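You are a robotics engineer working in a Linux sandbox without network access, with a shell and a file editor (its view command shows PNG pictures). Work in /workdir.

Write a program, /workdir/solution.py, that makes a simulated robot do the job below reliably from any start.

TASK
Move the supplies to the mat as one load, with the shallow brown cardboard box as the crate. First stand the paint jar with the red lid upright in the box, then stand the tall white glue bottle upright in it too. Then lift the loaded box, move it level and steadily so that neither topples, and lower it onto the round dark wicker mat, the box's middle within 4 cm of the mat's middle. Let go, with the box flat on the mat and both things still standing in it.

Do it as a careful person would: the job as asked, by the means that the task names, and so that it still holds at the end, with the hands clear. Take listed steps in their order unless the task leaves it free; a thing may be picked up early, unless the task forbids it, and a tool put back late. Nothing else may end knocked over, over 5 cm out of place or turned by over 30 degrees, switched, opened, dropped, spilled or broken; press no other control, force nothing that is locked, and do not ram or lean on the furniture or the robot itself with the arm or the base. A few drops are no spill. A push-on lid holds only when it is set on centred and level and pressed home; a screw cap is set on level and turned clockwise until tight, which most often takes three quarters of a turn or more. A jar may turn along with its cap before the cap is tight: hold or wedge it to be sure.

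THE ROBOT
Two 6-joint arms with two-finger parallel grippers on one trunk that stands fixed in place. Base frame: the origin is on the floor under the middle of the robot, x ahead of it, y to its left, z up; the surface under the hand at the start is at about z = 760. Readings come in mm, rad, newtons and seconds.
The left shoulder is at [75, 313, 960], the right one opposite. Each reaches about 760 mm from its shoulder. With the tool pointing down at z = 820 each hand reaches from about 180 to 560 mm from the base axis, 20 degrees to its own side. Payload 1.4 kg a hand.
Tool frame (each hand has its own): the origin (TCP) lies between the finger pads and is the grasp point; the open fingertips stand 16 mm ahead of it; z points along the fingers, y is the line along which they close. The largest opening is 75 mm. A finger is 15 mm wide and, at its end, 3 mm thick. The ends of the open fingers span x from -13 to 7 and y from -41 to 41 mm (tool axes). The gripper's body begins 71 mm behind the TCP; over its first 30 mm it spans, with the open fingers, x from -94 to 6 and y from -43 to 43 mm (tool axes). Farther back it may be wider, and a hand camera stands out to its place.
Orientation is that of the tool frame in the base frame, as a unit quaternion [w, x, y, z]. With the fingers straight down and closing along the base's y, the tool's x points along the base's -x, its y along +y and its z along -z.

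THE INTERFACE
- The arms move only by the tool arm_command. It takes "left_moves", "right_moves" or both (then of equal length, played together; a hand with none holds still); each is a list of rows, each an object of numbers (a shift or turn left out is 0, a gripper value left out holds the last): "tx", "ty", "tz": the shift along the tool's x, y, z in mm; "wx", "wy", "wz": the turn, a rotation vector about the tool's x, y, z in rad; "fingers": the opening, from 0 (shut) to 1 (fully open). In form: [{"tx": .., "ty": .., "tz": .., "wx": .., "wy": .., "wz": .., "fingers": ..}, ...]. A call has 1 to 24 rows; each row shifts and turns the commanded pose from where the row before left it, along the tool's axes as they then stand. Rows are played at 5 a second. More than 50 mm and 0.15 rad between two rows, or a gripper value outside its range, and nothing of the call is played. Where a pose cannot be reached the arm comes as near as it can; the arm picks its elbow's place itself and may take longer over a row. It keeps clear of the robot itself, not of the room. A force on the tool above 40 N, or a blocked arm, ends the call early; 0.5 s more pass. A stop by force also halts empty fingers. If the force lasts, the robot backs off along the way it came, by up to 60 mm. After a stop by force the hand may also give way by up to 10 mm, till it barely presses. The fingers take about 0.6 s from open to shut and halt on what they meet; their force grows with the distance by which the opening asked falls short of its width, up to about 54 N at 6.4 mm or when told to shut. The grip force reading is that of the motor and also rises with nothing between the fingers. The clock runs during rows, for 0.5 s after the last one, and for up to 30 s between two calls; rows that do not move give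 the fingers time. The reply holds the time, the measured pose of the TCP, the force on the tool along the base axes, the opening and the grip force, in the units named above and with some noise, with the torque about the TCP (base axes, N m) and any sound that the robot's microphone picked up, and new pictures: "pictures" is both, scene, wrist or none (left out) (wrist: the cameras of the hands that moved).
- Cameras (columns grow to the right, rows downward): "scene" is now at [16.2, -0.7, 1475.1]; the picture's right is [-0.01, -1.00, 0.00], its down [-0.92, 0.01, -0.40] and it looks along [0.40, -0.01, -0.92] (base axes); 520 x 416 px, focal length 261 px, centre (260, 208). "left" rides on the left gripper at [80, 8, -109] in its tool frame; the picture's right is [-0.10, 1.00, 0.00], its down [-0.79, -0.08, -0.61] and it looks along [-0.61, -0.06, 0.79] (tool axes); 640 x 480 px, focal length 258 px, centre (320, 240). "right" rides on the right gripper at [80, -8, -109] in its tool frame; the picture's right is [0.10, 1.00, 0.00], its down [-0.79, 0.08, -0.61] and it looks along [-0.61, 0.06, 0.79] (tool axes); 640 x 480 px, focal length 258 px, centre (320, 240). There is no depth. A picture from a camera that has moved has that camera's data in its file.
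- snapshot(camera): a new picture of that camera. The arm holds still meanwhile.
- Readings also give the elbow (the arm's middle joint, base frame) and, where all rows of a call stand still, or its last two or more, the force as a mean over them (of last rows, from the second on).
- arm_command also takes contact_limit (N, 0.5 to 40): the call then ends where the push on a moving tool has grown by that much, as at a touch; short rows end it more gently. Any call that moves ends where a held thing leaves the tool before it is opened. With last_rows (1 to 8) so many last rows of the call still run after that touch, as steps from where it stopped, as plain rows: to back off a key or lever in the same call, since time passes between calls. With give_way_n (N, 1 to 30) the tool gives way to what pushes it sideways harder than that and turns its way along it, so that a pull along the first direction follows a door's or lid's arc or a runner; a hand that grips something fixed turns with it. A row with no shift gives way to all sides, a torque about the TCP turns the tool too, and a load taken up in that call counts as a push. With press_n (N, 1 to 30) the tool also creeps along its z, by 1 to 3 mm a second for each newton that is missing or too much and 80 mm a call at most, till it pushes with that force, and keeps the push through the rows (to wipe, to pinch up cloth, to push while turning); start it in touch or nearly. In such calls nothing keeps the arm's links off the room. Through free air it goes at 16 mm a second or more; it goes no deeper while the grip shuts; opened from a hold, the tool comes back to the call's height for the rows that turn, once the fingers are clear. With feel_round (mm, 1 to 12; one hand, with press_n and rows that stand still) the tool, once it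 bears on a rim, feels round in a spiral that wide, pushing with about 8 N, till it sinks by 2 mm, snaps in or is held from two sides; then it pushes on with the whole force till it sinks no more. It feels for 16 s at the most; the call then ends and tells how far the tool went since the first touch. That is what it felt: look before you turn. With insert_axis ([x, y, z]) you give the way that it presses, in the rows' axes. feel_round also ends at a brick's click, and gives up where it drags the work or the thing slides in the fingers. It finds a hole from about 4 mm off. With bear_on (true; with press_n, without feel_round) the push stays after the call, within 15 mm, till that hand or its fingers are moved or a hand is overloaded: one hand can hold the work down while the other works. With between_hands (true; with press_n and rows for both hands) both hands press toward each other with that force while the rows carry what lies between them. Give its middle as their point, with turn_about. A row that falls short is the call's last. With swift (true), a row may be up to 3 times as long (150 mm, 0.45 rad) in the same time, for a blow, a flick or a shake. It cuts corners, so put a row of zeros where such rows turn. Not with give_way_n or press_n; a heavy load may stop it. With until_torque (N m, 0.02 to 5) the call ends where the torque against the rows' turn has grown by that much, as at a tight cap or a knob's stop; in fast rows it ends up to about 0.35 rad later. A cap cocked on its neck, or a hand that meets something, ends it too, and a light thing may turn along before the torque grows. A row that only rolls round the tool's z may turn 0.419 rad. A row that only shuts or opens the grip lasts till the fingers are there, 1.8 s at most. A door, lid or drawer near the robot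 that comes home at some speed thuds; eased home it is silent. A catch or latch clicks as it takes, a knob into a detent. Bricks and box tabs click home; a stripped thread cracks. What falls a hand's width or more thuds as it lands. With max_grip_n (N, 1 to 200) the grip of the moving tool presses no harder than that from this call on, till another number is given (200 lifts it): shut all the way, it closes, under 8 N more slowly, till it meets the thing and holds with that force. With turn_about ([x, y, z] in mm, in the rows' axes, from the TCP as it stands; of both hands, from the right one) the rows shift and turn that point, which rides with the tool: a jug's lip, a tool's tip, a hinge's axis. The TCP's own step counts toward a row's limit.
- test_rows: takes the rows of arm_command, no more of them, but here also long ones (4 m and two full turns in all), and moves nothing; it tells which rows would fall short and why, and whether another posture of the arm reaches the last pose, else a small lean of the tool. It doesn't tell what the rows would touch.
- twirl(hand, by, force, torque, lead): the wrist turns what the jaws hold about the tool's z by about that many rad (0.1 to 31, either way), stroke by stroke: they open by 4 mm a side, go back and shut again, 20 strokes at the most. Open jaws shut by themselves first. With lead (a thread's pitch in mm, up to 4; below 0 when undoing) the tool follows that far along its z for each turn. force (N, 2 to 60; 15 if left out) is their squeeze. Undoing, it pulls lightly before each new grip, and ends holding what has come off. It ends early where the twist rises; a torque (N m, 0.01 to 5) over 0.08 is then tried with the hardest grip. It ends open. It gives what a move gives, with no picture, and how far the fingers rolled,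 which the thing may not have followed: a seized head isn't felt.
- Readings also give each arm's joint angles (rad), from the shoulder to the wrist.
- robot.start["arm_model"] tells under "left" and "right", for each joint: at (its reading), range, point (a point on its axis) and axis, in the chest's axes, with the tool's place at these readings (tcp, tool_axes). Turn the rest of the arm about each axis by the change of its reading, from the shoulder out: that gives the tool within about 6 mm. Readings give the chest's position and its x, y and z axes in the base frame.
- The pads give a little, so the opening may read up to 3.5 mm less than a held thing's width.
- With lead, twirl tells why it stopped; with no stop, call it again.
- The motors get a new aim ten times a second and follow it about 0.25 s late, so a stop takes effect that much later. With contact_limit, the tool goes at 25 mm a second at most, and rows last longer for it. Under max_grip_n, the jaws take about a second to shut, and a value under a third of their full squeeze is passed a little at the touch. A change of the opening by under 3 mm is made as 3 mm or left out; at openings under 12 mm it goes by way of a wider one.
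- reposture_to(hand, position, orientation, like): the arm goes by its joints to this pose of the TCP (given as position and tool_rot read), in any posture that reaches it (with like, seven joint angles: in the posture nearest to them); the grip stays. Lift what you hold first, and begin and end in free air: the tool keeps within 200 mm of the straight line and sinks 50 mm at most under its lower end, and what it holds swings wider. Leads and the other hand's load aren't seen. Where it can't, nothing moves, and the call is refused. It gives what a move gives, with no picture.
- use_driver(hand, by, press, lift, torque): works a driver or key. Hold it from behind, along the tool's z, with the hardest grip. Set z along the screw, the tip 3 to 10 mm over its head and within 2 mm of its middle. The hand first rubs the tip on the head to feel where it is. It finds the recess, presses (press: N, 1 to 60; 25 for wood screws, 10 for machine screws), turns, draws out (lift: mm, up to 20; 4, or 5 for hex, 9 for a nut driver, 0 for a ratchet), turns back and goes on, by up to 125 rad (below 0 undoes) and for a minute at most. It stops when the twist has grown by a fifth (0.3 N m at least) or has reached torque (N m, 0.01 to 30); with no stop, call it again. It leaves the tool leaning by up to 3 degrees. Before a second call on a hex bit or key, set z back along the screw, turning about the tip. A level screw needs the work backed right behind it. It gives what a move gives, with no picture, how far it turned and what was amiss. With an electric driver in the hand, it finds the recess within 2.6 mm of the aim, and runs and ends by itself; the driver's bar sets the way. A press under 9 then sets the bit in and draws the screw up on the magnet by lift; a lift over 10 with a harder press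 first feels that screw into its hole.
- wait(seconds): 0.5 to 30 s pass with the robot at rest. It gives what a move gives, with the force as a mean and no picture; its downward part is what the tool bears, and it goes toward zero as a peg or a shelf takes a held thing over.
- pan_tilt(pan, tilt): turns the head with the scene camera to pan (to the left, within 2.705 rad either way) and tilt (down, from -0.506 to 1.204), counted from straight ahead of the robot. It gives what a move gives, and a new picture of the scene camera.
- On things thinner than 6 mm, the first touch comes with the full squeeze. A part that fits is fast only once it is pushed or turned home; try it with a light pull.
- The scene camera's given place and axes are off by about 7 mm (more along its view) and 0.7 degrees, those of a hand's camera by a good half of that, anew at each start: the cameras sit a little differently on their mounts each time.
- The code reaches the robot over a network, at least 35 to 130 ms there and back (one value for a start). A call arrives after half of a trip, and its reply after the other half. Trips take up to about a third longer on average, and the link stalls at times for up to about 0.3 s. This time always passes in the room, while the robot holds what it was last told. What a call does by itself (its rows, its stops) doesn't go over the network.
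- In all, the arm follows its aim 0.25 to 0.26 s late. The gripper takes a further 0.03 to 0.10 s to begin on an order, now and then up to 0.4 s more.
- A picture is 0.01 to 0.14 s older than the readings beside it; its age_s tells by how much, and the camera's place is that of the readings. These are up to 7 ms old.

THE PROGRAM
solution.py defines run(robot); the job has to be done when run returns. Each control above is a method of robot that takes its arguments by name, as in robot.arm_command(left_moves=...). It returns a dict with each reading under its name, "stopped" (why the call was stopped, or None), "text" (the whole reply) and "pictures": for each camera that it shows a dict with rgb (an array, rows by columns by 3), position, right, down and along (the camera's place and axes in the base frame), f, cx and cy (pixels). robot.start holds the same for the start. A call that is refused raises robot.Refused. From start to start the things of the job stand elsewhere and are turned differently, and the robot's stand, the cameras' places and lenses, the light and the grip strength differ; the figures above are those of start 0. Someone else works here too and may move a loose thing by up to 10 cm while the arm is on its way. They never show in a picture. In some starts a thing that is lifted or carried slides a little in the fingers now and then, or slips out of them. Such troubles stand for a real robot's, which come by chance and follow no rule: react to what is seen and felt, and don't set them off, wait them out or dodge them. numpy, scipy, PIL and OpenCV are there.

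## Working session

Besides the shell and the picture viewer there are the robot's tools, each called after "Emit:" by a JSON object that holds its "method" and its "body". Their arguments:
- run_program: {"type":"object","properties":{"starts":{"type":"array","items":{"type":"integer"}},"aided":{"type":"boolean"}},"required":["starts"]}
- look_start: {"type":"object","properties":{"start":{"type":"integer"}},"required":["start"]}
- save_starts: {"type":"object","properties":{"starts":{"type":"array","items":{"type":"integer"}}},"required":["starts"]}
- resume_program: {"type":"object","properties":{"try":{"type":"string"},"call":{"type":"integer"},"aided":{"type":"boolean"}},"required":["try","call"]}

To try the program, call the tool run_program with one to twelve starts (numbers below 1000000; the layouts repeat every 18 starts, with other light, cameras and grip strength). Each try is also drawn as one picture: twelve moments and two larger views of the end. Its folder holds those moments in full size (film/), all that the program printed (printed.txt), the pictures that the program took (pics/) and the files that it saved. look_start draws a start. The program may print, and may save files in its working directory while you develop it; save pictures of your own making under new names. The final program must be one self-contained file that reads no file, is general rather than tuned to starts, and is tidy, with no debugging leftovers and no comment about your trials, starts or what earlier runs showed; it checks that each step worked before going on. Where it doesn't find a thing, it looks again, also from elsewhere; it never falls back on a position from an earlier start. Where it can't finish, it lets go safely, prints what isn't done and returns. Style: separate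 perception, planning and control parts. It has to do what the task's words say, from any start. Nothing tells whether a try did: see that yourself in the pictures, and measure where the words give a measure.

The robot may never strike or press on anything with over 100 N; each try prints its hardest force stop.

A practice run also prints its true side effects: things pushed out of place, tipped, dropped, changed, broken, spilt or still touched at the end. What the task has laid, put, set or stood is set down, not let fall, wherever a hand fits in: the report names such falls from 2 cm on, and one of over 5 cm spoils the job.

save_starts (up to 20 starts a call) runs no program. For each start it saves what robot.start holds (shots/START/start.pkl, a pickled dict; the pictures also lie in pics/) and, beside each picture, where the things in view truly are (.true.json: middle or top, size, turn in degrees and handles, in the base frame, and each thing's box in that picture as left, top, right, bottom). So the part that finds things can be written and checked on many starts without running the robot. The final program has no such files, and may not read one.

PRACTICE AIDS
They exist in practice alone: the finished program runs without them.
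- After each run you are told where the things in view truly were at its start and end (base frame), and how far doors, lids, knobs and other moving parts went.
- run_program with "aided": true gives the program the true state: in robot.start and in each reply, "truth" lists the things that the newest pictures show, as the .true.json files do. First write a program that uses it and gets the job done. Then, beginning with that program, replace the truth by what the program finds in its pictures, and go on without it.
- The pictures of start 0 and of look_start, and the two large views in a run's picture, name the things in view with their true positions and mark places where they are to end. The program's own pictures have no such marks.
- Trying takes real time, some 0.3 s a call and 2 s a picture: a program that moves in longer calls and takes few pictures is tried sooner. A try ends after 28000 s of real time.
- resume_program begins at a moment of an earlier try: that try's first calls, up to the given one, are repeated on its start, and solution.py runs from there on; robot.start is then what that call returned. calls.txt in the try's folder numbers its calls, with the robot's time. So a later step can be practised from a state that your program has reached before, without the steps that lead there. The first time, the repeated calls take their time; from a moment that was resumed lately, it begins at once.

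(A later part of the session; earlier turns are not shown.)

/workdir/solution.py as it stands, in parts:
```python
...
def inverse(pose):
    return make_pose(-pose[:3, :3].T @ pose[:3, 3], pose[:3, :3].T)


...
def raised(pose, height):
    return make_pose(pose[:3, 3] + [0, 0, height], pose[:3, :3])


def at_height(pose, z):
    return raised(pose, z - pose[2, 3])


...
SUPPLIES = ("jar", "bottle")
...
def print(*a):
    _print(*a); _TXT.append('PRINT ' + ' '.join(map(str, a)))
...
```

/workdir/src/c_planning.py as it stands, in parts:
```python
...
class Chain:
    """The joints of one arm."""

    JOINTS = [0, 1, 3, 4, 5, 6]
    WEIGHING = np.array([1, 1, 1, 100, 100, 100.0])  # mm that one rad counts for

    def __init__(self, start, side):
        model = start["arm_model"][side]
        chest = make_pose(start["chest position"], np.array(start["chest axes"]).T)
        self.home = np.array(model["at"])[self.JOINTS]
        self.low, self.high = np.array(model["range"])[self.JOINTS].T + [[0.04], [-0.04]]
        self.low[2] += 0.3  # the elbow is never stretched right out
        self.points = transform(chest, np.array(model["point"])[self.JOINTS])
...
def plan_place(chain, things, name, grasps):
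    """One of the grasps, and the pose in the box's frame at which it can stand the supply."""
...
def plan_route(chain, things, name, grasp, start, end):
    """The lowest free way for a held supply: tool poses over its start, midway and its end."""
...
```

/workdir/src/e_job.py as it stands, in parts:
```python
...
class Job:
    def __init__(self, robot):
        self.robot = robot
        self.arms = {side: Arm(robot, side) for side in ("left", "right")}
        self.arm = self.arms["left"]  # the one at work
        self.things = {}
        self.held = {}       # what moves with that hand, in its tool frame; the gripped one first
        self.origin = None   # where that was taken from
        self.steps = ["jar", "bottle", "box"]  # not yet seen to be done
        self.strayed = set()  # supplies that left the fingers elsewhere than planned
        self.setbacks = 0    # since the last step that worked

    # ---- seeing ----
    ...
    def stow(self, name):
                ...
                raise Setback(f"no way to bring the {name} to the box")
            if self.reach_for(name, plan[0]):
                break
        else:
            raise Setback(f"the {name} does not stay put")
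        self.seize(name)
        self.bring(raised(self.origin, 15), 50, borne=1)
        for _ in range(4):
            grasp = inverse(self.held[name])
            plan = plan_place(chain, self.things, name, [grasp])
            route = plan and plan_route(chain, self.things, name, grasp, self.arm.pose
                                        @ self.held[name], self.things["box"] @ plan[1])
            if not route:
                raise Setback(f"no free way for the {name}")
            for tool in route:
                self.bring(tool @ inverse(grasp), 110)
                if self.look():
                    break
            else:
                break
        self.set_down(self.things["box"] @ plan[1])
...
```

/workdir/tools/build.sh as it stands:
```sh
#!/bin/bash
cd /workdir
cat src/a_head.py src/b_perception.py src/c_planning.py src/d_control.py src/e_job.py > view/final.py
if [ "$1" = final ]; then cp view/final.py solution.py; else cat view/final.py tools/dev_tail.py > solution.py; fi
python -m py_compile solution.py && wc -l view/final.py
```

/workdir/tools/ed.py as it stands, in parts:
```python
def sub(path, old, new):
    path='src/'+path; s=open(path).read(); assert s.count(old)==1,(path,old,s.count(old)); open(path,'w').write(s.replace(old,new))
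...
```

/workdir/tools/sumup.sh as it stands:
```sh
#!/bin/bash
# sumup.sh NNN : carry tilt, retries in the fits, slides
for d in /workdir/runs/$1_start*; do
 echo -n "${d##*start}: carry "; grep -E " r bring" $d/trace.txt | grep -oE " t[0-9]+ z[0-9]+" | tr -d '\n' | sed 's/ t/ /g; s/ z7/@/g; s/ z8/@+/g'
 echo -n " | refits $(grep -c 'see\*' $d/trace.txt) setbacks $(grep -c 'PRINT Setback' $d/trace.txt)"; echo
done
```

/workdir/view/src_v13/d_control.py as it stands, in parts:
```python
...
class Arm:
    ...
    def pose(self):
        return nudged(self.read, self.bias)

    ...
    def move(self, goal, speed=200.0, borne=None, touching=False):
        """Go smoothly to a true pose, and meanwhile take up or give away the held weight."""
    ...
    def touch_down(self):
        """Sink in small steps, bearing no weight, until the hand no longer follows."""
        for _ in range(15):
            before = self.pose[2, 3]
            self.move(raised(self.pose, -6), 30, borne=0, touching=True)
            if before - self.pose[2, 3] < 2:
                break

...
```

```bash
cd /workdir && tools/sumup.sh 015; echo; cat runs/015_start44/printed.txt; grep -v bias runs/015_start44/trace.txt | cut -c1-200 | head -120
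```

```text
201: carry  1@61 2@76 1@87 1@88 1@88 1@90 0@81 0@68 | refits 2 setbacks 0
203: carry  2@60 2@75 1@88 1@89 1@93 1@90 1@78 0@68 | refits 0 setbacks 0
207: carry  1@60 1@78 1@85 1@87 0@68 1@68 1@78 0@88 1@95 1@81 0@68 | refits 1 setbacks 1
39: carry  2@61 2@78 1@90 1@91 0@91 0@92 0@94 0@81 0@68 | refits 1 setbacks 0
40: carry  2@60 2@78 1@89 0@90 1@90 2@90 1@79 0@68 | refits 0 setbacks 0
41: carry  1@60 2@76 1@88 1@87 5@81 1@88 1@88 1@79 0@68 | refits 0 setbacks 0
42: carry  2@61 2@77 1@90 1@89 1@89 1@91 2@90 1@77 0@68 | refits 0 setbacks 0
43: carry  2@60 2@75 1@87 1@89 1@88 2@92 1@76 0@68 | refits 0 setbacks 0
44: carry  2@60 3@68 1@90 1@88 1@89 1@89 1@88 1@80 0@68 | refits 1 setbacks 2
45: carry  1@60 2@76 1@88 1@88 0@89 0@93 0@82 0@68 | refits 1 setbacks 0
46: carry  2@61 2@75 1@89 2@88 2@90 2@91 2@79 0@68 | refits 0 setbacks 0
47: carry  1@60 1@79 0@91 1@87 1@90 1@91 1@94 1@83 0@68 | refits 0 setbacks 0

Setback: the jar has slid down to the fingertips
Setback: stopped in row 7 (left hand): the held thing left the tool
Done: the box is on the mat, and the jar and the bottle stand in it.
  1   3.8 l park      to [ 200.  600. 1015.] err [-0.3 -0.7  0.1] [-0.1  0.   0.2] w 75.0/0 b0 
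  2   5.3 r rise      to [ 271.  -17. 1015.] err [-0.5 -0.5 -3.8] [ 1.4 -1.  -0.2] w 75.0/0 b0 
  3  10.5 r park      to [ 200. -580. 1015.] err [-0.8  0.8  3.2] [-0.2  0.   0. ] w 75.0/0 b0 
  4       see mat 72/76 [-2.  4.  0.]; box 58/59 [1. 3. 0.]; jar 13/14 [0. 2. 0.]; bottle 10/10 [-0. -1.  0.]
  5  13.6 l grip (75.0,) w 75.0/0 jar [412. 253.] y-79 t0 z760 | bottle [490. 408.] y35 t0 z760 | box [440. 110.] y0 t0 z760
  6  17.8 l overlook  to [ 296.  184. 1015.] err [0.9 0.6 0.5] [ 0.  -0.  -0.2] w 75.0/0 b0 
  7       see mat 106/106 [-1.  1.  0.]; box 146/151 [-2.  0.  0.]; jar 37/37 [-1.  2.  0.]; bottle 24/25 [2. 4. 0.]
  8  22.5 l reach_for to [ 411.  255. 1015.] err [-1.5 -1.4 -0.6] [-0.1 -0.1  0.3] w 75.0/0 b0 
  9       see mat 48/50 [-2.  3.  0.]; box 142/152 [-1.  2.  0.]; jar 59/60 [-0.  3.  0.]
 10  26.1 l reach_for to [412. 256. 863.] err [2.5 0.2 0.3] [-0.1  0.2 -0.2] w 75.0/0 b0 
 11       see mat 20/20 [-2.  4.  0.]; box 104/134 [-1.  1.  0.]; jar 65/79 [-0.  2.  0.]
 12  29.0 l reach_for to [412. 255. 812.] err [-1.5 -0.3 -2.8] [ 0.1  0.5 -0.2] w 75.0/0 b0 
 13       see box 48/69 [-1. -0.  0.]; jar 46/81 [-0.  2.  0.]
 14  31.2 l reach_for to [412. 255. 812.] err [-2.5  0.9 -4.2] [ 0.   0.5 -0.2] w 75.0/0 b0 
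 15       see box 46/69 [-1. -0.  0.]; jar 42/77 [-0.  2.  0.]
 16  33.4 l reach_for to [412. 255. 812.] err [ 0.4 -0.3 -1.3] [ 0.1 -0.   0.3] w 75.0/0 b0 
 17       see box 52/74 [-2. -0.  0.]; jar 45/77 [-0.  2.  0.]
 18  35.9 l grip (0, 40) w 58.3/36 jar [412. 253.] y-79 t0 z760 | bottle [490. 408.] y35 t0 z760 | box [440. 110.] y0 t0 z760
          slide [1.6 0.1 1.5] [ 0.1 -0.2 -0. ]
 19       see box 79/104 [-2.  0.  0.]
          held [ 0.  1. -0.] lean [-0.2  0.3]
 20  38.1 l bring     to [412. 254. 828.] err [ 1.  -0.3  2.4] [-0.3 -0.4  0.1] w 59.3/41 b1 jar [412. 253.] y-75 t0 z760
 21  39.9 l bring     to [413. 254. 903.] err [-0.3  0.1 -0.8] [ 0.1 -0.   0.2] w 59.3/41 b1 jar [412. 253.] y-75 t0 z832
          slide [ 7.  -0.3 14.1] [ 0.2  0.2 -0. ]
          held [  0.   1. -72.] lean [-0.2  0.3]
PRINT Setback: the jar has slid down to the fingertips
 24  43.1 l let_go    to [413. 254. 902.] err [0.3 0.3 1.2] [ 0.4 -0.1 -0.1] w 59.3/41 b1 jar [413. 255.] y-75 t0 z833
 25  44.4 l let_go    to [413. 254. 873.] err [0.8 1.1 3.2] [ 0.2 -0.6  0.1] w 59.3/41 b1 jar [414. 254.] y-75 t1 z807
 26  46.2 l touch_down to [414. 255. 870.] err [-3.4  0.1 -2.8] [0.  0.4 0. ] w 59.3/40 b0 jar [410. 254.] y-75 t0 z798
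 27  47.5 l touch_down to [411. 255. 862.] err [-3.8  0.7 -3.6] [ 0.   0.7 -0.1] w 59.3/40 b0 jar [406. 255.] y-75 t1 z789
 28  48.9 l touch_down to [407. 256. 852.] err [-3.8  0.  -3. ] [ 0.1  0.6 -0. ] w 59.3/40 b0 jar [402. 255.] y-75 t1 z779
 29  50.2 l touch_down to [403. 256. 843.] err [-4.1  0.3 -3.6] [-0.1  0.8  0.4] w 59.3/40 b0 jar [397. 255.] y-75 t2 z769
 30  51.6 l touch_down to [399. 256. 833.] err [-3.   0.  -2.6] [ 0.1  0.2 -0. ] w 59.3/41 b0 jar [394. 256.] y-75 t2 z761
 31  52.9 l touch_down to [396. 256. 825.] err [ 0.  -0.1  3.6] [0. 0. 0.] w 59.3/40 b0 jar [394. 256.] y-75 t2 z759
 32  54.3 l touch_down to [396. 256. 822.] err [0.1 0.1 5.9] [0. 0. 0.] w 59.3/40 b0 jar [395. 256.] y-75 t2 z759
 34  56.6 l grip (75.0,) w 75.0/0 jar [394. 256.] y-75 t0 z760 | bottle [490. 408.] y35 t0 z760 | box [440. 110.] y0 t0 z760
 35  58.7 l open_up   to [396. 256. 889.] err [-1.8  0.3 -2.1] [0.1 0.4 0. ] w 75.0/0 b0 
 36  60.4 l rise      to [ 394.  256. 1015.] err [ 0.1 -0.7  0.8] [-0.  -0.4 -0. ] w 75.0/0 b0 
 38  67.3 l park      to [ 200.  600. 1015.] err [ 0.7 -0.2  1.5] [ 0.2 -0.1  0.2] w 75.0/0 b0 
 39       see mat 71/76 [-2.  4.  0.]; box 59/60 [1. 3. 0.]; jar 15/15 [1. 2. 0.]; bottle 10/10 [-0. -1.  0.]
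 40  70.3 l grip (75.0,) w 75.0/0 jar [394. 256.] y-75 t0 z760 | bottle [490. 408.] y35 t0 z760 | box [440. 110.] y0 t0 z760
 41  74.6 l overlook  to [ 291.  157. 1015.] err [1.7 0.8 1.6] [-0.2 -0.2  0.6] w 75.0/0 b0 
 42       see mat 107/108 [-1.  1.  0.]; box 157/161 [-1.  1.  0.]; jar 38/38 [-1.  2.  0.]; bottle 16/16 [2. 4. 0.]
 43  78.5 l reach_for to [ 393.  258. 1015.] err [-1.1 -1.9  0.1] [ 0.2  0.1 -0.2] w 75.0/0 b0 
 44       see box 87/90 [-1.  3.  0.]; jar 55/55 [0. 3. 0.]; bottle 23/23 [2. 5. 0.]
 45  82.1 l reach_for to [394. 259. 863.] err [0.4 0.9 1.8] [-0.  -0.2  0.4] w 75.0/0 b0 
 46       see box 103/107 [-1.  3.  0.]; jar 79/79 [-0.  3.  0.]
 47  85.1 l reach_for to [394. 259. 812.] err [ 0.2  0.4 -0.8] [-0.3 -0.1  0.1] w 75.0/0 b0 
 48       see box 126/130 [-1.  2.  0.]; jar 74/74 [-1.  2.  0.]
 49  87.3 l reach_for to [393. 258. 812.] err [ 0.6  0.  -0.4] [ 0.3  0.1 -0.1] w 75.0/0 b0 
 50       see box 128/132 [-2.  2.  0.]; jar 78/78 [-1.  2.  0.]
 51  89.9 l grip (0, 40) w 58.3/36 jar [394. 256.] y-75 t0 z760 | bottle [490. 408.] y35 t0 z760 | box [440. 110.] y0 t0 z760
          slide [-0.4 -0.2  0.4] [ 0.1 -0.3 -0. ]
 52       see box 128/133 [-2.  2.  0.]
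          held [-0.  2.  0.] lean [-0.2 -0.4]
 53  92.1 l bring     to [393. 257. 827.] err [-1.8  1.8 -3.6] [0.5 0.5 0.2] w 58.3/35 b1 jar [391. 256.] y-72 t3 z767
   STOPPED stopped in row 7 (left hand): the held thing left the tool; the commanded pose is now the measured one
 54  95.0 l bring     to [392. 259. 902.] err [ 1.6 -1.6  6.1] [-0.4 -0.6 -0.1] w 12.3/0 b1 jar [419. 244.] y-75 t0 z760
PRINT Setback: stopped in row 7 (left hand): the held thing left the tool
 57  98.5 l grip (75.0,) w 75.0/0 jar [419. 244.] y-75 t0 z760 | bottle [490. 408.] y35 t0 z760 | box [440. 110.] y0 t0 z760
 58 100.5 l open_up   to [392. 259. 967.] err [-1.1  0.7 -4.6] [0.1 0.7 0.1] w 75.0/0 b0 
 59 101.8 l rise      to [ 391.  259. 1015.] err [-1.3  0.3  0.3] [-0.1 -0.3 -0.1] w 75.0/0 b0 
 60 105.6 l park      to [ 200.  600. 1015.] err [-0.7  1.1  1.1] [-0.1  0.4  0.2] w 75.0/0 b0 
 61       see mat 71/76 [-2.  4.  0.]; box 56/57 [1. 3. 0.]; jar 13/14 [1. 2. 0.]; bottle 10/10 [-0. -1.  0.]
 62 108.9 l grip (75.0,) w 75.0/0 jar [419. 244.] y-75 t0 z760 | bottle [490. 408.] y35 t0 z760 | box [440. 110.] y0 t0 z760
 63 112.9 l overlook  to [ 303.  208. 1015.] err [-0.  -0.6  0.5] [-0.2 -0.3  0.4] w 75.0/0 b0 
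 64       see mat 103/104 [-1.  1.  0.]; box 145/150 [-0.  2.  0.]; jar 39/39 [-0.  3.  0.]; bottle 29/30 [1. 3. 0.]
 65 117.6 l reach_for to [ 419.  247. 1015.] err [-0.4  0.8 -0.5] [-0.2  0.1  0.1] w 75.0/0 b0 
 66       see mat 36/36 [-1.  0.  0.]; box 144/149 [-1.  2.  0.]; jar 59/59 [-1.  4.  0.]
 67 121.2 l reach_for to [418. 248. 863.] err [ 1.1 -0.   2. ] [ 0.  -0.1  0. ] w 75.0/0 b0 
 68       see mat 12/12 [-1.  2.  0.]; box 113/140 [-1.  2.  0.]; jar 64/78 [-1.  4.  0.]
 69 124.2 l reach_for to [418. 248. 812.] err [ 0.5 -0.2 -0.3] [-0.1 -0.2 -0.1] w 75.0/0 b0 
 70       see box 77/101 [-1.  2.  0.]; jar 47/76 [-1.  4.  0.]
 71 126.8 l grip (0, 40) w 58.5/36 jar [419. 244.] y-75 t0 z760 | bottle [490. 408.] y35 t0 z760 | box [440. 110.] y0 t0 z760
          slide [-1.5  0.6 -0.5] [ 0.3 -0.2 -0. ]
 72       see box 96/116 [-1.  2.  0.]
          held [-2.  3. -0.] lean [0.4 0.5]
 73 129.0 l bring     to [418. 249. 826.] err [-0.9 -0.9 -2.6] [-0.5  0.1 -0.1] w 58.5/35 b1 jar [418. 245.] y-75 t0 z771
 74 130.9 l bring     to [417. 248. 901.] err [ 0.  -0.2  0.2] [0.2 0.  0.1] w 58.5/36 b1 jar [418. 245.] y-75 t0 z849
          slide [-0.1  0.  -0.1] [ 0.1 -0.4 -0. ]
 75       see mat 26/26 [-1.  2.  0.]; box 80/115 [-1.  1.  0.]
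          held [-1.  2.  1.] lean [0.3 0.9]
 76 134.5 l bring     to [405. 175. 901.] err [1.3 0.1 1.3] [ 0.2 -0.5  0.1] w 58.5/35 b1 jar [410. 176.] y-51 t2 z848
          slide [-0.1 -0.1 -0.1] [-0.1 -0.4  0. ]
 77       see mat 46/48 [-1.  1.  0.]; box 161/185 [-1.  1.  0.]
          held [-1.  1.  0.] lean [-1.2 -0.2]
 78 138.1 l bring     to [378. 105. 901.] err [ 1.9 -0.4  1.5] [ 0.2 -0.6  0.1] w 58.5/35 b1 jar [385. 105.] y-28 t2 z850
          slide [-0.3  0.2  0.5] [-0.2  0.   0. ]
 79       see mat 93/94 [-1. -0.  0.]; box 145/148 [-2.  1.  0.]
          held [-1.  1.  0.] lean [-1.5 -0.7]
 80 141.5 l bring     to [377. 103. 825.] err [ 1.5 -0.7  1.9] [ 0.3 -0.6  0.2] w 58.3/35 b1 jar [381. 103.] y-26 t1 z775
 81 143.1 l bring     to [377. 103. 813.] err [-1.3  1.1  1.6] [ 0.2  0.2 -0.1] w 58.3/34 b0 jar [377. 103.] y-26 t1 z763
 82 144.4 l touch_down to [376. 104. 809.] err [0.3 0.1 5.6] [-0.1 -0.1 -0. ] w 58.3/35 b0 jar [378. 103.] y-26 t1 z763
 84 146.7 l grip (75.0,) w 75.0/0 jar [377. 104.] y-26 t0 z764 | bottle [490. 408.] y35 t0 z760 | box [440. 110.] y0 t0 z760
 85 148.6 l open_up   to [376. 104. 875.] err [-0.5  0.8 -3.8] [0.3 0.2 0.1] w 75.0/0 b0 
 86 150.6 l rise      to [ 375.  105. 1015.] err [-0.3  1.1  0.9] [-0.2 -0.4 -0. ] w 75.0/0 b0 
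 87 155.4 l park      to [ 200.  600. 1015.] err [0.2 0.4 2.5] [ 0.  -0.2 -0.2] w 75.0/0 b0 
 88       see mat 71/76 [-3.  4.  0.]; box 61/62 [1. 3. 0.]; jar 14/15 [1. 3. 0.]; bottle 10/10 [-0. -1.  0.]
 89 158.5 l grip (75.0,) w 75.0/0 jar [377. 104.] y-26 t0 z764 | bottle [490. 408.] y35 t0 z760 | box [440. 110.] y0 t0 z760
 90 162.1 l overlook  to [ 335.  260. 1015.] err [-1.2 -1.3 -2.2] [0.1 0.6 0.2] w 75.0/0 b0 
 91       see mat 81/81 [-1.  3.  0.]; box 176/180 [-1.  2.  0.]; jar 46/47 [-1.  2.  0.]; bottle 26/28 [2. 3. 0.]
 92 165.5 l reach_for to [ 492.  411. 1015.] err [-0.9 -1.4  1.7] [-0.2 -0.3 -0.2] w 75.0/0 b0 
 93       see box 60/62 [-1.  4.  0.]; bottle 39/39 [1. 5. 0.]
 94 167.7 l reach_for to [491. 413. 970.] err [ 1.  -0.4 -2.4] [-0.4  0.5  0.1] w 75.0/0 b0 
 95       see box 59/63 [-1.  4.  0.]; bottle 46/46 [1. 5. 0.]
 96 170.9 l reach_for to [491. 413. 908.] err [-0.4  0.2 -0.3] [-0.1 -0.1 -0. ] w 75.0/0 b0 
 97       see box 64/65 [-1.  3.  0.]; bottle 57/60 [0. 5. 0.]
 98 174.3 l grip (0, 40) w 29.1/36 jar [377. 104.] y-26 t0 z764 | bottle [490. 409.] y35 t0 z760 | box [440. 110.] y0 t0 z760
          slide [-0.6 -0.2 -1.6] [ 0.3 -0.5 -0. ]
 99       see box 62/63 [-1.  3.  0.]
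          held [1. 6. 0.] lean [-0.6 -0.2]
100 176.9 l bring     to [491. 413. 920.] err [-0.2 -0.6 -2.8] [ 0.2 -0.3  0.1] w 29.1/36 b1 bottle [489. 409.] y36 t0 z771
101 178.8 l bring     to [491. 413. 995.] err [-0.5  0.   7.3] [ 0.2 -0.9  0. ] w 29.1/36 b1 bottle [490. 409.] y36 t1 z856
          slide [-0.2 -0.   0.4] [ 0.3 -0.3 -0. ]
102       see box 55/58 [-1.  3.  0.]
          held [2. 5. 1.] lean [-1.6 -0.4]
103 182.4 l bring     to [509. 270. 996.] err [-0.3  0.7  0.4] [0.1 0.2 0.3] w 29.1/36 b1 bottle [507. 274.] y18 t2 z850
          slide [ 0.1  0.  -0.2] [ 0.1 -0.3 -0. ]
104       see mat 33/33 [-1.  2.  0.]; box 111/114 [-1.  2.  0.]
          held [ 2.  2. -1.] lean [ 0.1 -1.4]
```

```bash
cd /workdir && cat tools/dev_tail.py; cat tools/show.py; ls runs/015_start44 runs/015_start44/pics | head -80
```

```text
# ---------------- development only ----------------
import pickle, traceback, sys
np.set_printoptions(precision=1, suppress=True, linewidth=200)
_N = {'gift box': 'box', 'wicker mat': 'mat', 'barn red paint jar': 'jar', 'glue bottle': 'bottle'}
_LOG, _TXT, _TRUTH = [], [], {}
_JOB = []
def _note(r):
    for t in r.get('truth', []):
        if t['name'] in _N and 'centre' in t: _TRUTH[_N[t['name']]] = t
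class _Spy:
    def __init__(s, robot):
        s._r = robot; s.start = robot.start; s.Refused = robot.Refused; s.t = 0; s.last = robot.start
        _LOG.append(('start', {}, robot.start, None)); _note(robot.start)
    def __getattr__(s, k):
        def call(**a):
            r = getattr(s._r, k)(**a); _note(r); s.t = r['time_s']; s.last = r
            st = None
            if _JOB:
                j = _JOB[0]
                st = {sd: dict(command=a_.command, borne=a_.borne, weight=a_.weight, weight_at=a_.weight_at.copy(), trim=a_.trim.copy(), bias=a_.bias.copy()) for sd, a_ in j.arms.items()}
            _LOG.append((k, a, r, st))
            if r['stopped']: _TXT.append('   STOPPED ' + r['stopped'])
            return r
        return call
def _tr(names):
    return ' | '.join('%s %s y%.0f t%s z%.0f' % (n, np.array(_TRUTH[n]['centre'][:2]), _TRUTH[n]['yaw'], _TRUTH[n]['tilt'], _TRUTH[n]['foot_top_z'][0]) for n in names if n in _TRUTH)
_move, _grip, _observe, _jinit, _look = Arm.move, Arm.grip, observe, Job.__init__, Job.look
def _jinit2(self, robot):
    _jinit(self, robot); _JOB[:] = [self]
def _move2(self, goal, *a, **k):
    try: _move(self, goal, *a, **k)
    finally:
        e = step_between(goal, self.pose)
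        _TXT.append('%3d %5.1f %s %-9s to %s err %s %s w %.1f/%.0f b%d %s' % (len(_LOG) - 1, self.robot.t, self.side[0], sys._getframe(1).f_code.co_name, goal[:3, 3].round(), e[:3], e[3:] / DEG, self.width, self.squeeze, self.borne, _tr(list(_JOB[0].held)[:1])))
def _grip2(self, *a, **k):
    try: _grip(self, *a, **k)
    finally: _TXT.append('%3d %5.1f %s grip %s w %.1f/%.0f %s' % (len(_LOG) - 1, self.robot.t, self.side[0], a, self.width, self.squeeze, _tr(['jar', 'bottle', 'box'])))
_LAST = []
_fit_things = fit_things
def fit_things(*a, **k):
    b = _fit_things(*a, **k); _LAST.append(b); return b
def observe(view, *a, **k):
    _LAST.clear()
    seen = _observe(view, *a, **k)
    def d(n, b):
        s = '%s %d/%d' % (n, b.matched, b.visible)
        if n in _TRUTH and b.found:
            t = _TRUTH[n]; c = transform(b.pose, [0, 0, t['size'][2] / 2])
            s += ' %s' % (c - t['centre']).round()
        if lean(b.pose) > 0.01: s += ' lean %s' % (b.pose[:2, 2] / DEG)
        return s
    _TXT.append("%3d       see%s " % (len(_LOG) - 1, "*" * (len(_LAST) - 1)) + '; '.join(d(n, b) for n, b in _LAST[-1].items() if b.visible) + (' FIRST ' + str({n: (b.matched, b.visible) for n, b in _LAST[0].items()}) if len(_LAST) > 1 else ''))
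    _LOG[-1] = _LOG[-1] + (dict(camera=view.camera, bodies={n: b.pose for n, b in _LAST[-1].items()}, gripper=np.packbits(view.blocked)),)
    return seen
def _look2(self, *a, **k):
    try: return _look(self, *a, **k)
    finally:
        if self.held:
            n = self.gripped; p = self.things[n]; t = _TRUTH.get(n)
            _TXT.append('          held %s lean %s' % ((transform(p, [0, 0, t['size'][2] / 2]) - t['centre']).round() if t else '', p[:2, 2] / DEG))
            if len(_LOG[-1]) > 4: _LOG[-1][4]['bodies'].update({n: self.things[n] for n in self.held})
        _TXT.append('            bias %s %s' % (self.arm.bias[:3], self.arm.bias[3:] / DEG))
_fit_load = fit_load
def fit_load(view, tool, held):
    r = _fit_load(view, tool, held)
    _TXT.append('          slide None' if r is None else '          slide %s %s' % (r[:3, 3], step_between(np.eye(4), r)[3:] / DEG))
    return r
Job.__init__, Arm.move, Arm.grip, Job.look = _jinit2, _move2, _grip2, _look2
_print = print
def print(*a):
    _print(*a); _TXT.append('PRINT ' + ' '.join(map(str, a)))
_run = run
def run(robot):
    _LOG.clear(); _TXT.clear(); _TRUTH.clear(); _JOB.clear()
    try: _run(_Spy(robot))
    except Exception:
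        print(traceback.format_exc()[-900:])
    finally:
        open('trace.txt', 'w').write('\n'.join(_TXT) + '\n')
        pickle.dump(_LOG, open('log.pkl', 'wb'))
"""show.py run call call ... : fitted outlines over the pictures"""
import sys,pickle
exec(open('view/final.py').read())
from PIL import Image
def draw(pic,info,label,scale=1):
    v=View(pic); im=pic['rgb'].copy()
    im=cv2.resize(im,None,fx=scale,fy=scale,interpolation=cv2.INTER_CUBIC)
    if info:
        v.camera=info['camera']
        for n,p in info['bodies'].items():
            for col,c,_ in (SHAPES[n].parts if n in SHAPES else []):
                pts,_=v.outline(transform(p,c),gap=5)
                if len(pts):
                    for x,y in (v.project(pts)[0]+.5)*scale-.5:
                        if abs(x)<3e3 and abs(y)<3e3: cv2.circle(im,(int(round(x)),int(round(y))),1,(0,255,0),-1)
    cv2.putText(im,label,(8,22),0,.7,(255,255,0),2)
    return im
if __name__=='__main__':
    ims=[]
    for a in sys.argv[1:]:
        if 'start' in a: L=pickle.load(open(f'runs/{a}/log.pkl','rb')); continue
        e=L[int(a)]
        for cam,pic in e[2]['pictures'].items():
            im=draw(pic,e[4] if len(e)>4 else None,a,1.0)
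            c=np.zeros((480,640,3),np.uint8); c[:im.shape[0],:im.shape[1]]=im[:480,:640]; ims.append(c)
    while len(ims)%2: ims.append(ims[0]*0)
    Image.fromarray(np.vstack([np.hstack(ims[i:i+2]) for i in range(0,len(ims),2)])).save('view/a.png')
runs/015_start44:
calls.txt
film
film.png
log.pkl
pics
printed.txt
solution.py
trace.txt

runs/015_start44/pics:
000_left.json
000_left.png
000_right.json
000_right.png
000_scene.json
000_scene.png
006_scene.json
006_scene.png
010_left.json
010_left.png
012_left.json
012_left.png
015_left.json
015_left.png
018_left.json
018_left.png
020_left.json
020_left.png
022_left.json
022_left.png
025_left.json
025_left.png
029_left.json
029_left.png
050_scene.json
050_scene.png
054_left.json
054_left.png
056_left.json
056_left.png
059_left.json
059_left.png
061_left.json
061_left.png
064_left.json
064_left.png
066_left.json
066_left.png
077_scene.json
077_scene.png
081_left.json
081_left.png
083_left.json
083_left.png
086_left.json
086_left.png
088_left.json
088_left.png
090_left.json
090_left.png
094_left.json
094_left.png
096_left.json
096_left.png
099_left.json
099_left.png
110_scene.json
110_scene.png
113_left.json
113_left.png
116_left.json
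116_left.png
118_left.json
118_left.png
120_left.json
120_left.png
123_left.json
123_left.png
126_left.json
```

```bash
cd /workdir && cat runs/015_start207/printed.txt; grep -v bias runs/015_start207/trace.txt | cut -c1-190 | awk '/ r grip/{f=1} f' | head -75
```

```text
Setback: the box has slid down to the fingertips
Done: the box is on the mat, and the jar and the bottle stand in it.
 61 119.8 r grip (75.0,) w 75.0/0 jar [357. 101.] y158 t0 z764 | bottle [456. 115.] y-67 t0 z764 | box [420. 105.] y177 t0 z760
 63 127.8 r overlook  to [ 340.  126. 1015.] err [-1.2 -4.8 -5.7] [ 6.8 -4.4  1.4] w 75.0/0 b0 
 64       see mat 93/97 [6. 9. 0.]; box 114/115 [11.  9.  0.]; jar 57/57 [11. 11.  0.]; bottle 27/27 [13.  9.  0.]
 65 130.2 r grip (38.0,) w 38.0/0 jar [357. 101.] y158 t0 z764 | bottle [456. 115.] y-67 t0 z764 | box [420. 105.] y177 t0 z760
 66 132.1 r reach_for to [ 421.   32. 1015.] err [18.1 19.1 -1.2] [ 4.6 -5.1  0.4] w 38.0/0 b0 
 67       see mat 104/108 [ 6. 10.  0.]; box 98/102 [14. 10.  0.]; bottle 35/36 [15.  9.  0.]
 68 136.2 r reach_for to [423.  32. 855.] err [6.7 4.9 5.7] [ 0.2 -0.2 -0.1] w 38.0/0 b0 
 69       see mat 119/122 [ 5. 10.  0.]; box 108/112 [13. 10.  0.]; jar 106/109 [11. 10.  0.]; bottle 35/48 [16. 11.  0.]
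 70 138.5 r reach_for to [422.  32. 855.] err [ -2.7  -1.8 -13.2] [-1.2  1.1  0.1] w 38.0/0 b0 
 71       see mat 130/132 [ 5. 10.  0.]; box 107/114 [11.  9.  0.]; jar 129/129 [11.  9.  0.]; bottle 21/30 [17. 11.  0.]
 72 141.0 r reach_for to [421.  31. 855.] err [ 0.8  0.3 -0.9] [ 0.2 -0.   0.2] w 38.0/0 b0 
 73       see mat 121/126 [ 6. 10.  0.]; box 109/116 [11.  9.  0.]; jar 135/135 [11.  9.  0.]; bottle 27/36 [16. 10.  0.]
 74 144.4 r reach_for to [421.  31. 796.] err [1.2 1.6 5.7] [ 0.4 -0.3  0. ] w 38.0/0 b0 
 75       see mat 129/148 [ 7. 13.  0.]; box 119/120 [10.  8.  0.]; jar 112/114 [10.  8.  0.]; bottle 8/13 [17.  9.  0.]
 76 146.8 r reach_for to [419.  30. 796.] err [-0.6  0.9 -0.2] [ 0.3 -0.2 -0. ] w 38.0/0 b0 
 77       see mat 128/147 [ 6. 13.  0.]; box 104/110 [10.  8.  0.]; jar 105/109 [10.  8.  0.]; bottle 4/10 [17.  9.  0.]
 78 149.4 r grip (0, 200) w 2.3/51 jar [357. 101.] y158 t0 z764 | bottle [456. 115.] y-67 t0 z764 | box [420. 105.] y177 t0 z760
          slide [ 0.1 -0.1 -0.1] [0.  0.  0.1]
 79       see mat 139/153 [ 6. 13.  0.]
          held [11.  8.  1.] lean [-0.1 -0.2]
 80 153.3 r bring     to [420.  30. 805.] err [ 0.3  2.4 -3.6] [ 0.3 -0.1  0.1] w 2.4/51 b1 box [421. 105.] y176 t1 z760
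 81 155.2 r bring     to [420.  30. 825.] err [ 0.7  1.1 -5.3] [ 0.2 -0.  -0.1] w 2.4/50 b1 box [421. 105.] y176 t1 z778
          slide [-0.   0.2  0.2] [ 1.1 -0.  -0.1]
 82       see mat 142/147 [ 7. 13.  0.]
          held [10.  9.  4.] lean [0.1 0.8]
 83 159.4 r bring     to [437. -45. 825.] err [-0.8  2.   1.5] [-0.1  0.2  0. ] w 2.4/51 b1 box [435.  32.] y177 t1 z785
          slide [ 0.1 -0.1 -0.4] [ 0.1 -0.2  0. ]
 84       see mat 71/74 [ 7. 14.  0.]
          held [11.  7.  2.] lean [0.5 0.4]
 85 163.5 r bring     to [ 454. -120.  825.] err [0.5 0.6 1. ] [ 0.3  0.3 -0.3] w 2.4/51 b1 box [454. -41.] y177 t1 z787
          slide [ 0.2 -0.1  0.1] [-0.   0.1  0.1]
 86       see mat 67/67 [ 7. 14.  0.]
          held [10.  6.  0.] lean [ 0.8 -0.5]
 87 167.7 r bring     to [ 471. -194.  825.] err [10.8 15.9 15.8] [ 3.8 -3.5  1.1] w 2.0/51 b1 box [469. -97.] y178 t0 z768
          slide [25.1 -1.6 27.6] [ 4.9  3.3 -1. ]
          held [-5. 61. 22.] lean [ 0.8 -0.5]
PRINT Setback: the box has slid down to the fingertips
 90 173.4 r touch_down to [ 482. -178.  835.] err [0.  0.1 4.9] [-0.2 -0.2  0.1] w 2.0/51 b0 box [470. -97.] y178 t0 z768
 92 176.3 r grip (38.0,) w 38.0/0 jar [408. -98.] y163 t0 z772 | bottle [510. -81.] y-61 t0 z772 | box [470. -97.] y178 t0 z768
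 93 178.4 r open_up   to [ 482. -178.  901.] err [-1.3 -0.1 -5. ] [-0.2  1.  -0. ] w 38.0/0 b0 
 94 180.2 r rise      to [ 480. -178. 1015.] err [ 0.6 -0.1  1.5] [ 0.1 -0.5  0. ] w 38.0/0 b0 
 95 184.9 r park      to [ 200. -580. 1015.] err [2.  1.7 2.4] [-0.2 -0.1  0.4] w 38.0/0 b0 
 96       see mat 49/57 [7. 3. 0.]; box 56/67 [9. 4. 1.] lean [-0.8  1.4]; jar 17/17 [9. 8. 0.]; bottle 8/10 [12.  6.  1.]
 97 188.4 r grip (75.0,) w 75.0/0 jar [408. -98.] y163 t0 z772 | bottle [510. -81.] y-61 t0 z772 | box [470. -97.] y178 t0 z768
 98 193.2 r overlook  to [ 395. -103. 1015.] err [ 1.7 -4.   1.9] [-0.1 -0.2 -0.7] w 75.0/0 b0 
 99       see mat 69/69 [8. 3. 0.]; box 132/133 [9. 5. 0.]; jar 50/51 [9. 7. 0.]; bottle 25/25 [11.  5.  1.]
100 195.6 r grip (38.0,) w 38.0/0 jar [408. -98.] y163 t0 z772 | bottle [510. -81.] y-61 t0 z772 | box [470. -97.] y178 t0 z768
101 197.3 r reach_for to [ 472. -175. 1015.] err [-0.4  1.3  1.2] [-0.1 -0.4  0.5] w 38.0/0 b0 
102       see mat 77/78 [8. 4. 0.]; box 108/112 [10.  6. -1.] lean [-0.   0.9]; jar 37/37 [10.  7.  0.]; bottle 34/34 [11.  5.  1.]
103 201.1 r reach_for to [ 472. -174.  864.] err [ 0.4  0.3 -1.4] [ 0.2  0.4 -0.4] w 38.0/0 b0 
104       see mat 79/79 [8. 2. 0.]; box 100/110 [10.  6.  0.]; jar 126/126 [9. 7. 0.]; bottle 35/53 [10.  6.  1.]
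105 204.5 r reach_for to [ 473. -175.  805.] err [-1.4  0.4 -1.9] [-0.   0.3 -0.3] w 38.0/0 b0 
106       see* mat 61/61 [8. 1. 0.]; box 97/106 [10.  7. -0.]; jar 98/102 [10.  7.  0.]; bottle 5/8 [9. 6. 1.] FIRST {'mat': (62, 62), 'box': (97, 108), 'jar': (101, 103), 'bottle': (3, 8)}
107 207.1 r grip (0, 200) w 2.3/52 jar [408. -98.] y163 t0 z772 | bottle [510. -81.] y-61 t0 z772 | box [470. -97.] y178 t0 z768
          slide [-0.2  0.  -0.3] [0.  0.1 0.1]
108       see mat 68/68 [8. 0. 0.]
          held [10.  7. -0.] lean [-0.   0.5]
109 211.1 r bring     to [ 474. -173.  812.] err [ 1.4  1.6 -4.4] [ 0.4 -0.   0.2] w 2.4/51 b1 box [470. -96.] y177 t1 z768
110 212.5 r bring     to [ 474. -173.  824.] err [-1.3  0.5 -5.6] [ 0.3  0.2 -0. ] w 2.4/51 b1 box [468. -97.] y177 t1 z778
          slide [0.6 0.2 0.4] [1.5 0.2 0.2]
111       see mat 70/70 [8. 1. 0.]
          held [11.  6.  1.] lean [0.8 1.1]
112 216.1 r bring     to [ 484. -228.  825.] err [ 0.6  1.1 -0.3] [-0.3  0.1 -0.3] w 2.4/52 b1 box [ 479. -149.] y178 t0 z788
          slide [-0.4  0.2 -0.3] [ 0.2 -0.2 -0.1]
113       see mat 82/82 [9. 1. 0.]
          held [10.  5. -0.] lean [0.1 0.5]
114 219.7 r bring     to [ 494. -282.  824.] err [ 0.9 -0.5  5.2] [ 0.1 -0.3  0.1] w 2.4/51 b1 box [ 490. -204.] y178 t1 z795
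          slide [ 0.4 -0.1  0.1] [-0.1  0.3  0. ]
115       see mat 80/81 [10.  1.  0.]
          held [ 9.  5. -1.] lean [ 0.1 -0.3]
116 222.0 r bring     to [ 494. -282.  813.] err [ 0.5 -0.5  2.6] [ 0.  -0.   0.1] w 2.4/51 b1 box [ 490. -204.] y178 t1 z781
117 225.1 r bring     to [ 494. -282.  801.] err [-3.2 -1.8  0.3] [-1.   0.6  0. ] w 2.3/51 b0 box [ 487. -206.] y178 t0 z768
118 226.5 r touch_down to [ 491. -284.  795.] err [ 0.  -0.3  5.6] [-0.1 -0.1 -0. ] w 2.3/51 b0 box [ 487. -206.] y178 t0 z768
120 229.4 r grip (38.0,) w 38.3/0 jar [ 426. -208.] y163 t0 z772 | bottle [ 528. -190.] y-61 t0 z772 | box [ 488. -206.] y178 t0 z768
121 231.5 r open_up   to [ 491. -285.  861.] err [-2.4  0.4 -6.7] [ 0.   0.9 -0. ] w 38.3/0 b0 
```

```bash
cd /workdir && rm -rf view/src_v15 && cp -r src view/src_v15 && python - <<'EOF'
import sys
sys.path.insert(0,'tools')
from ed import *
sub('src/d_control.py','''        for _ in range(15):
            before = self.pose[2, 3]
            self.move(raised(self.pose, -6), 30, borne=0, touching=True)
''','''        start = self.pose
        for _ in range(15):
            before = self.pose[2, 3]
            self.move(at_height(start, before - 6), 30, borne=0, touching=True)
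''')
sub('src/e_job.py','''        self.arm = self.arms["left"]  # the one at work
        self.things = {}
        self.held = {}       # what moves with that hand, in its tool frame; the gripped one first
        self.origin = None   # where that was taken from
        self.steps = ["jar", "bottle", "box"]  # not yet seen to be done
        self.strayed = set()  # supplies that left the fingers elsewhere than planned
        self.setbacks = 0    # since the last step that worked
''','''        self.arm = self.arms["left"]     # the one at work
        self.things = {}                 # their poses, by name
        self.held = {}                   # the same in the tool frame; the gripped one first
        self.origin = None               # where that one was taken from
        self.steps = [*SUPPLIES, "box"]  # not yet seen to be done
        self.strayed = set()             # what left the fingers elsewhere than planned
        self.setbacks = 0                # since the last step that worked
''')
sub('src/c_planning.py','''    JOINTS = [0, 1, 3, 4, 5, 6]
''','''    JOINTS = [0, 1, 3, 4, 5, 6]                     # the six of the seven readings that move
''')
sub('src/e_job.py','''            grasp = inverse(self.held[name])
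            plan = plan_place(chain, self.things, name, [grasp])
            route = plan and plan_route(chain, self.things, name, grasp, self.arm.pose
                                        @ self.held[name], self.things["box"] @ plan[1])
''','''            grasp, here = inverse(self.held[name]), self.arm.pose @ self.held[name]
            plan = plan_place(chain, self.things, name, [grasp])
            route = plan and plan_route(
                chain, self.things, name, grasp, here, self.things["box"] @ plan[1])
''')
EOF
tools/build.sh final; awk 'length>100{print FILENAME": "FNR": "length}' solution.py; python -m pyflakes solution.py 2>&1 | head; python - <<'EOF'
import re,ast
src=open('/workdir/solution.py').read()
t=ast.parse(src)
names=[n.name for n in ast.walk(t) if isinstance(n,(ast.FunctionDef,ast.ClassDef))]
for n in t.body:
    if isinstance(n,ast.Assign):
        for x in n.targets:
            names+= [y.id for y in ast.walk(x) if isinstance(y,ast.Name)]
print([n for n in names if len(re.findall(r'\b'+n+r'\b',src))<2])
EOF
```

```text
1205 view/final.py
python3.13: No module named pyflakes
['run']Traceback (most recent call last):
  File "<stdin>", line 4, in <module>
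  File "/workdir/tools/ed.py", line 2, in sub
    path='src/'+path; s=open(path).read(); assert s.count(old)==1,(path,old,s.count(old)); open(path,'w').write(s.replace(old,new))
                        ~~~~^^^^^^
FileNotFoundError: [Errno 2] No such file or directory: 'src/src/d_control.py'
```

```bash
cd /workdir && python - <<'EOF'
import sys
sys.path.insert(0,'tools')
from ed import *
sub('d_control.py','''        for _ in range(15):
            before = self.pose[2, 3]
            self.move(raised(self.pose, -6), 30, borne=0, touching=True)
''','''        start = self.pose
        for _ in range(15):
            before = self.pose[2, 3]
            self.move(at_height(start, before - 6), 30, borne=0, touching=True)
''')
sub('e_job.py','''        self.arm = self.arms["left"]  # the one at work
        self.things = {}
        self.held = {}       # what moves with that hand, in its tool frame; the gripped one first
        self.origin = None   # where that was taken from
        self.steps = ["jar", "bottle", "box"]  # not yet seen to be done
        self.strayed = set()  # supplies that left the fingers elsewhere than planned
        self.setbacks = 0    # since the last step that worked
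''','''        self.arm = self.arms["left"]     # the one at work
        self.things = {}                 # their poses, by name
        self.held = {}                   # the same in the tool frame; the gripped one first
        self.origin = None               # where that one was taken from
        self.steps = [*SUPPLIES, "box"]  # not yet seen to be done
        self.strayed = set()             # what left the fingers elsewhere than planned
        self.setbacks = 0                # since the last step that worked
''')
sub('c_planning.py','''    JOINTS = [0, 1, 3, 4, 5, 6]
''','''    JOINTS = [0, 1, 3, 4, 5, 6]                    # the six of the seven readings that move
''')
sub('e_job.py','''            grasp = inverse(self.held[name])
            plan = plan_place(chain, self.things, name, [grasp])
            route = plan and plan_route(chain, self.things, name, grasp, self.arm.pose
                                        @ self.held[name], self.things["box"] @ plan[1])
''','''            grasp, here = inverse(self.held[name]), self.arm.pose @ self.held[name]
            plan = plan_place(chain, self.things, name, [grasp])
            route = plan and plan_route(
                chain, self.things, name, grasp, here, self.things["box"] @ plan[1])
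''')
EOF
tools/build.sh; awk 'length>100{print FILENAME": "FNR": "length}' view/final.py; grep -n -A2 "JOINTS = " view/final.py; diff view/src_v15 src | grep -c '^[<>]'
```

```text
1206 view/final.py
555:    JOINTS = [0, 1, 3, 4, 5, 6]                    # the six of the seven readings that move
556-    WEIGHING = np.array([1, 1, 1, 100, 100, 100.0])  # mm that one rad counts for
557-
25
```

```bash
cd /workdir && sed -i 's/^    JOINTS = \[0, 1, 3, 4, 5, 6\] *# the six of the seven readings that move/    JOINTS = [0, 1, 3, 4, 5, 6]                      # the six of the seven readings that move/' src/c_planning.py && tools/build.sh && grep -n -A1 "JOINTS = " view/final.py
```

```text
1206 view/final.py
555:    JOINTS = [0, 1, 3, 4, 5, 6]                      # the six of the seven readings that move
556-    WEIGHING = np.array([1, 1, 1, 100, 100, 100.0])  # mm that one rad counts for
```

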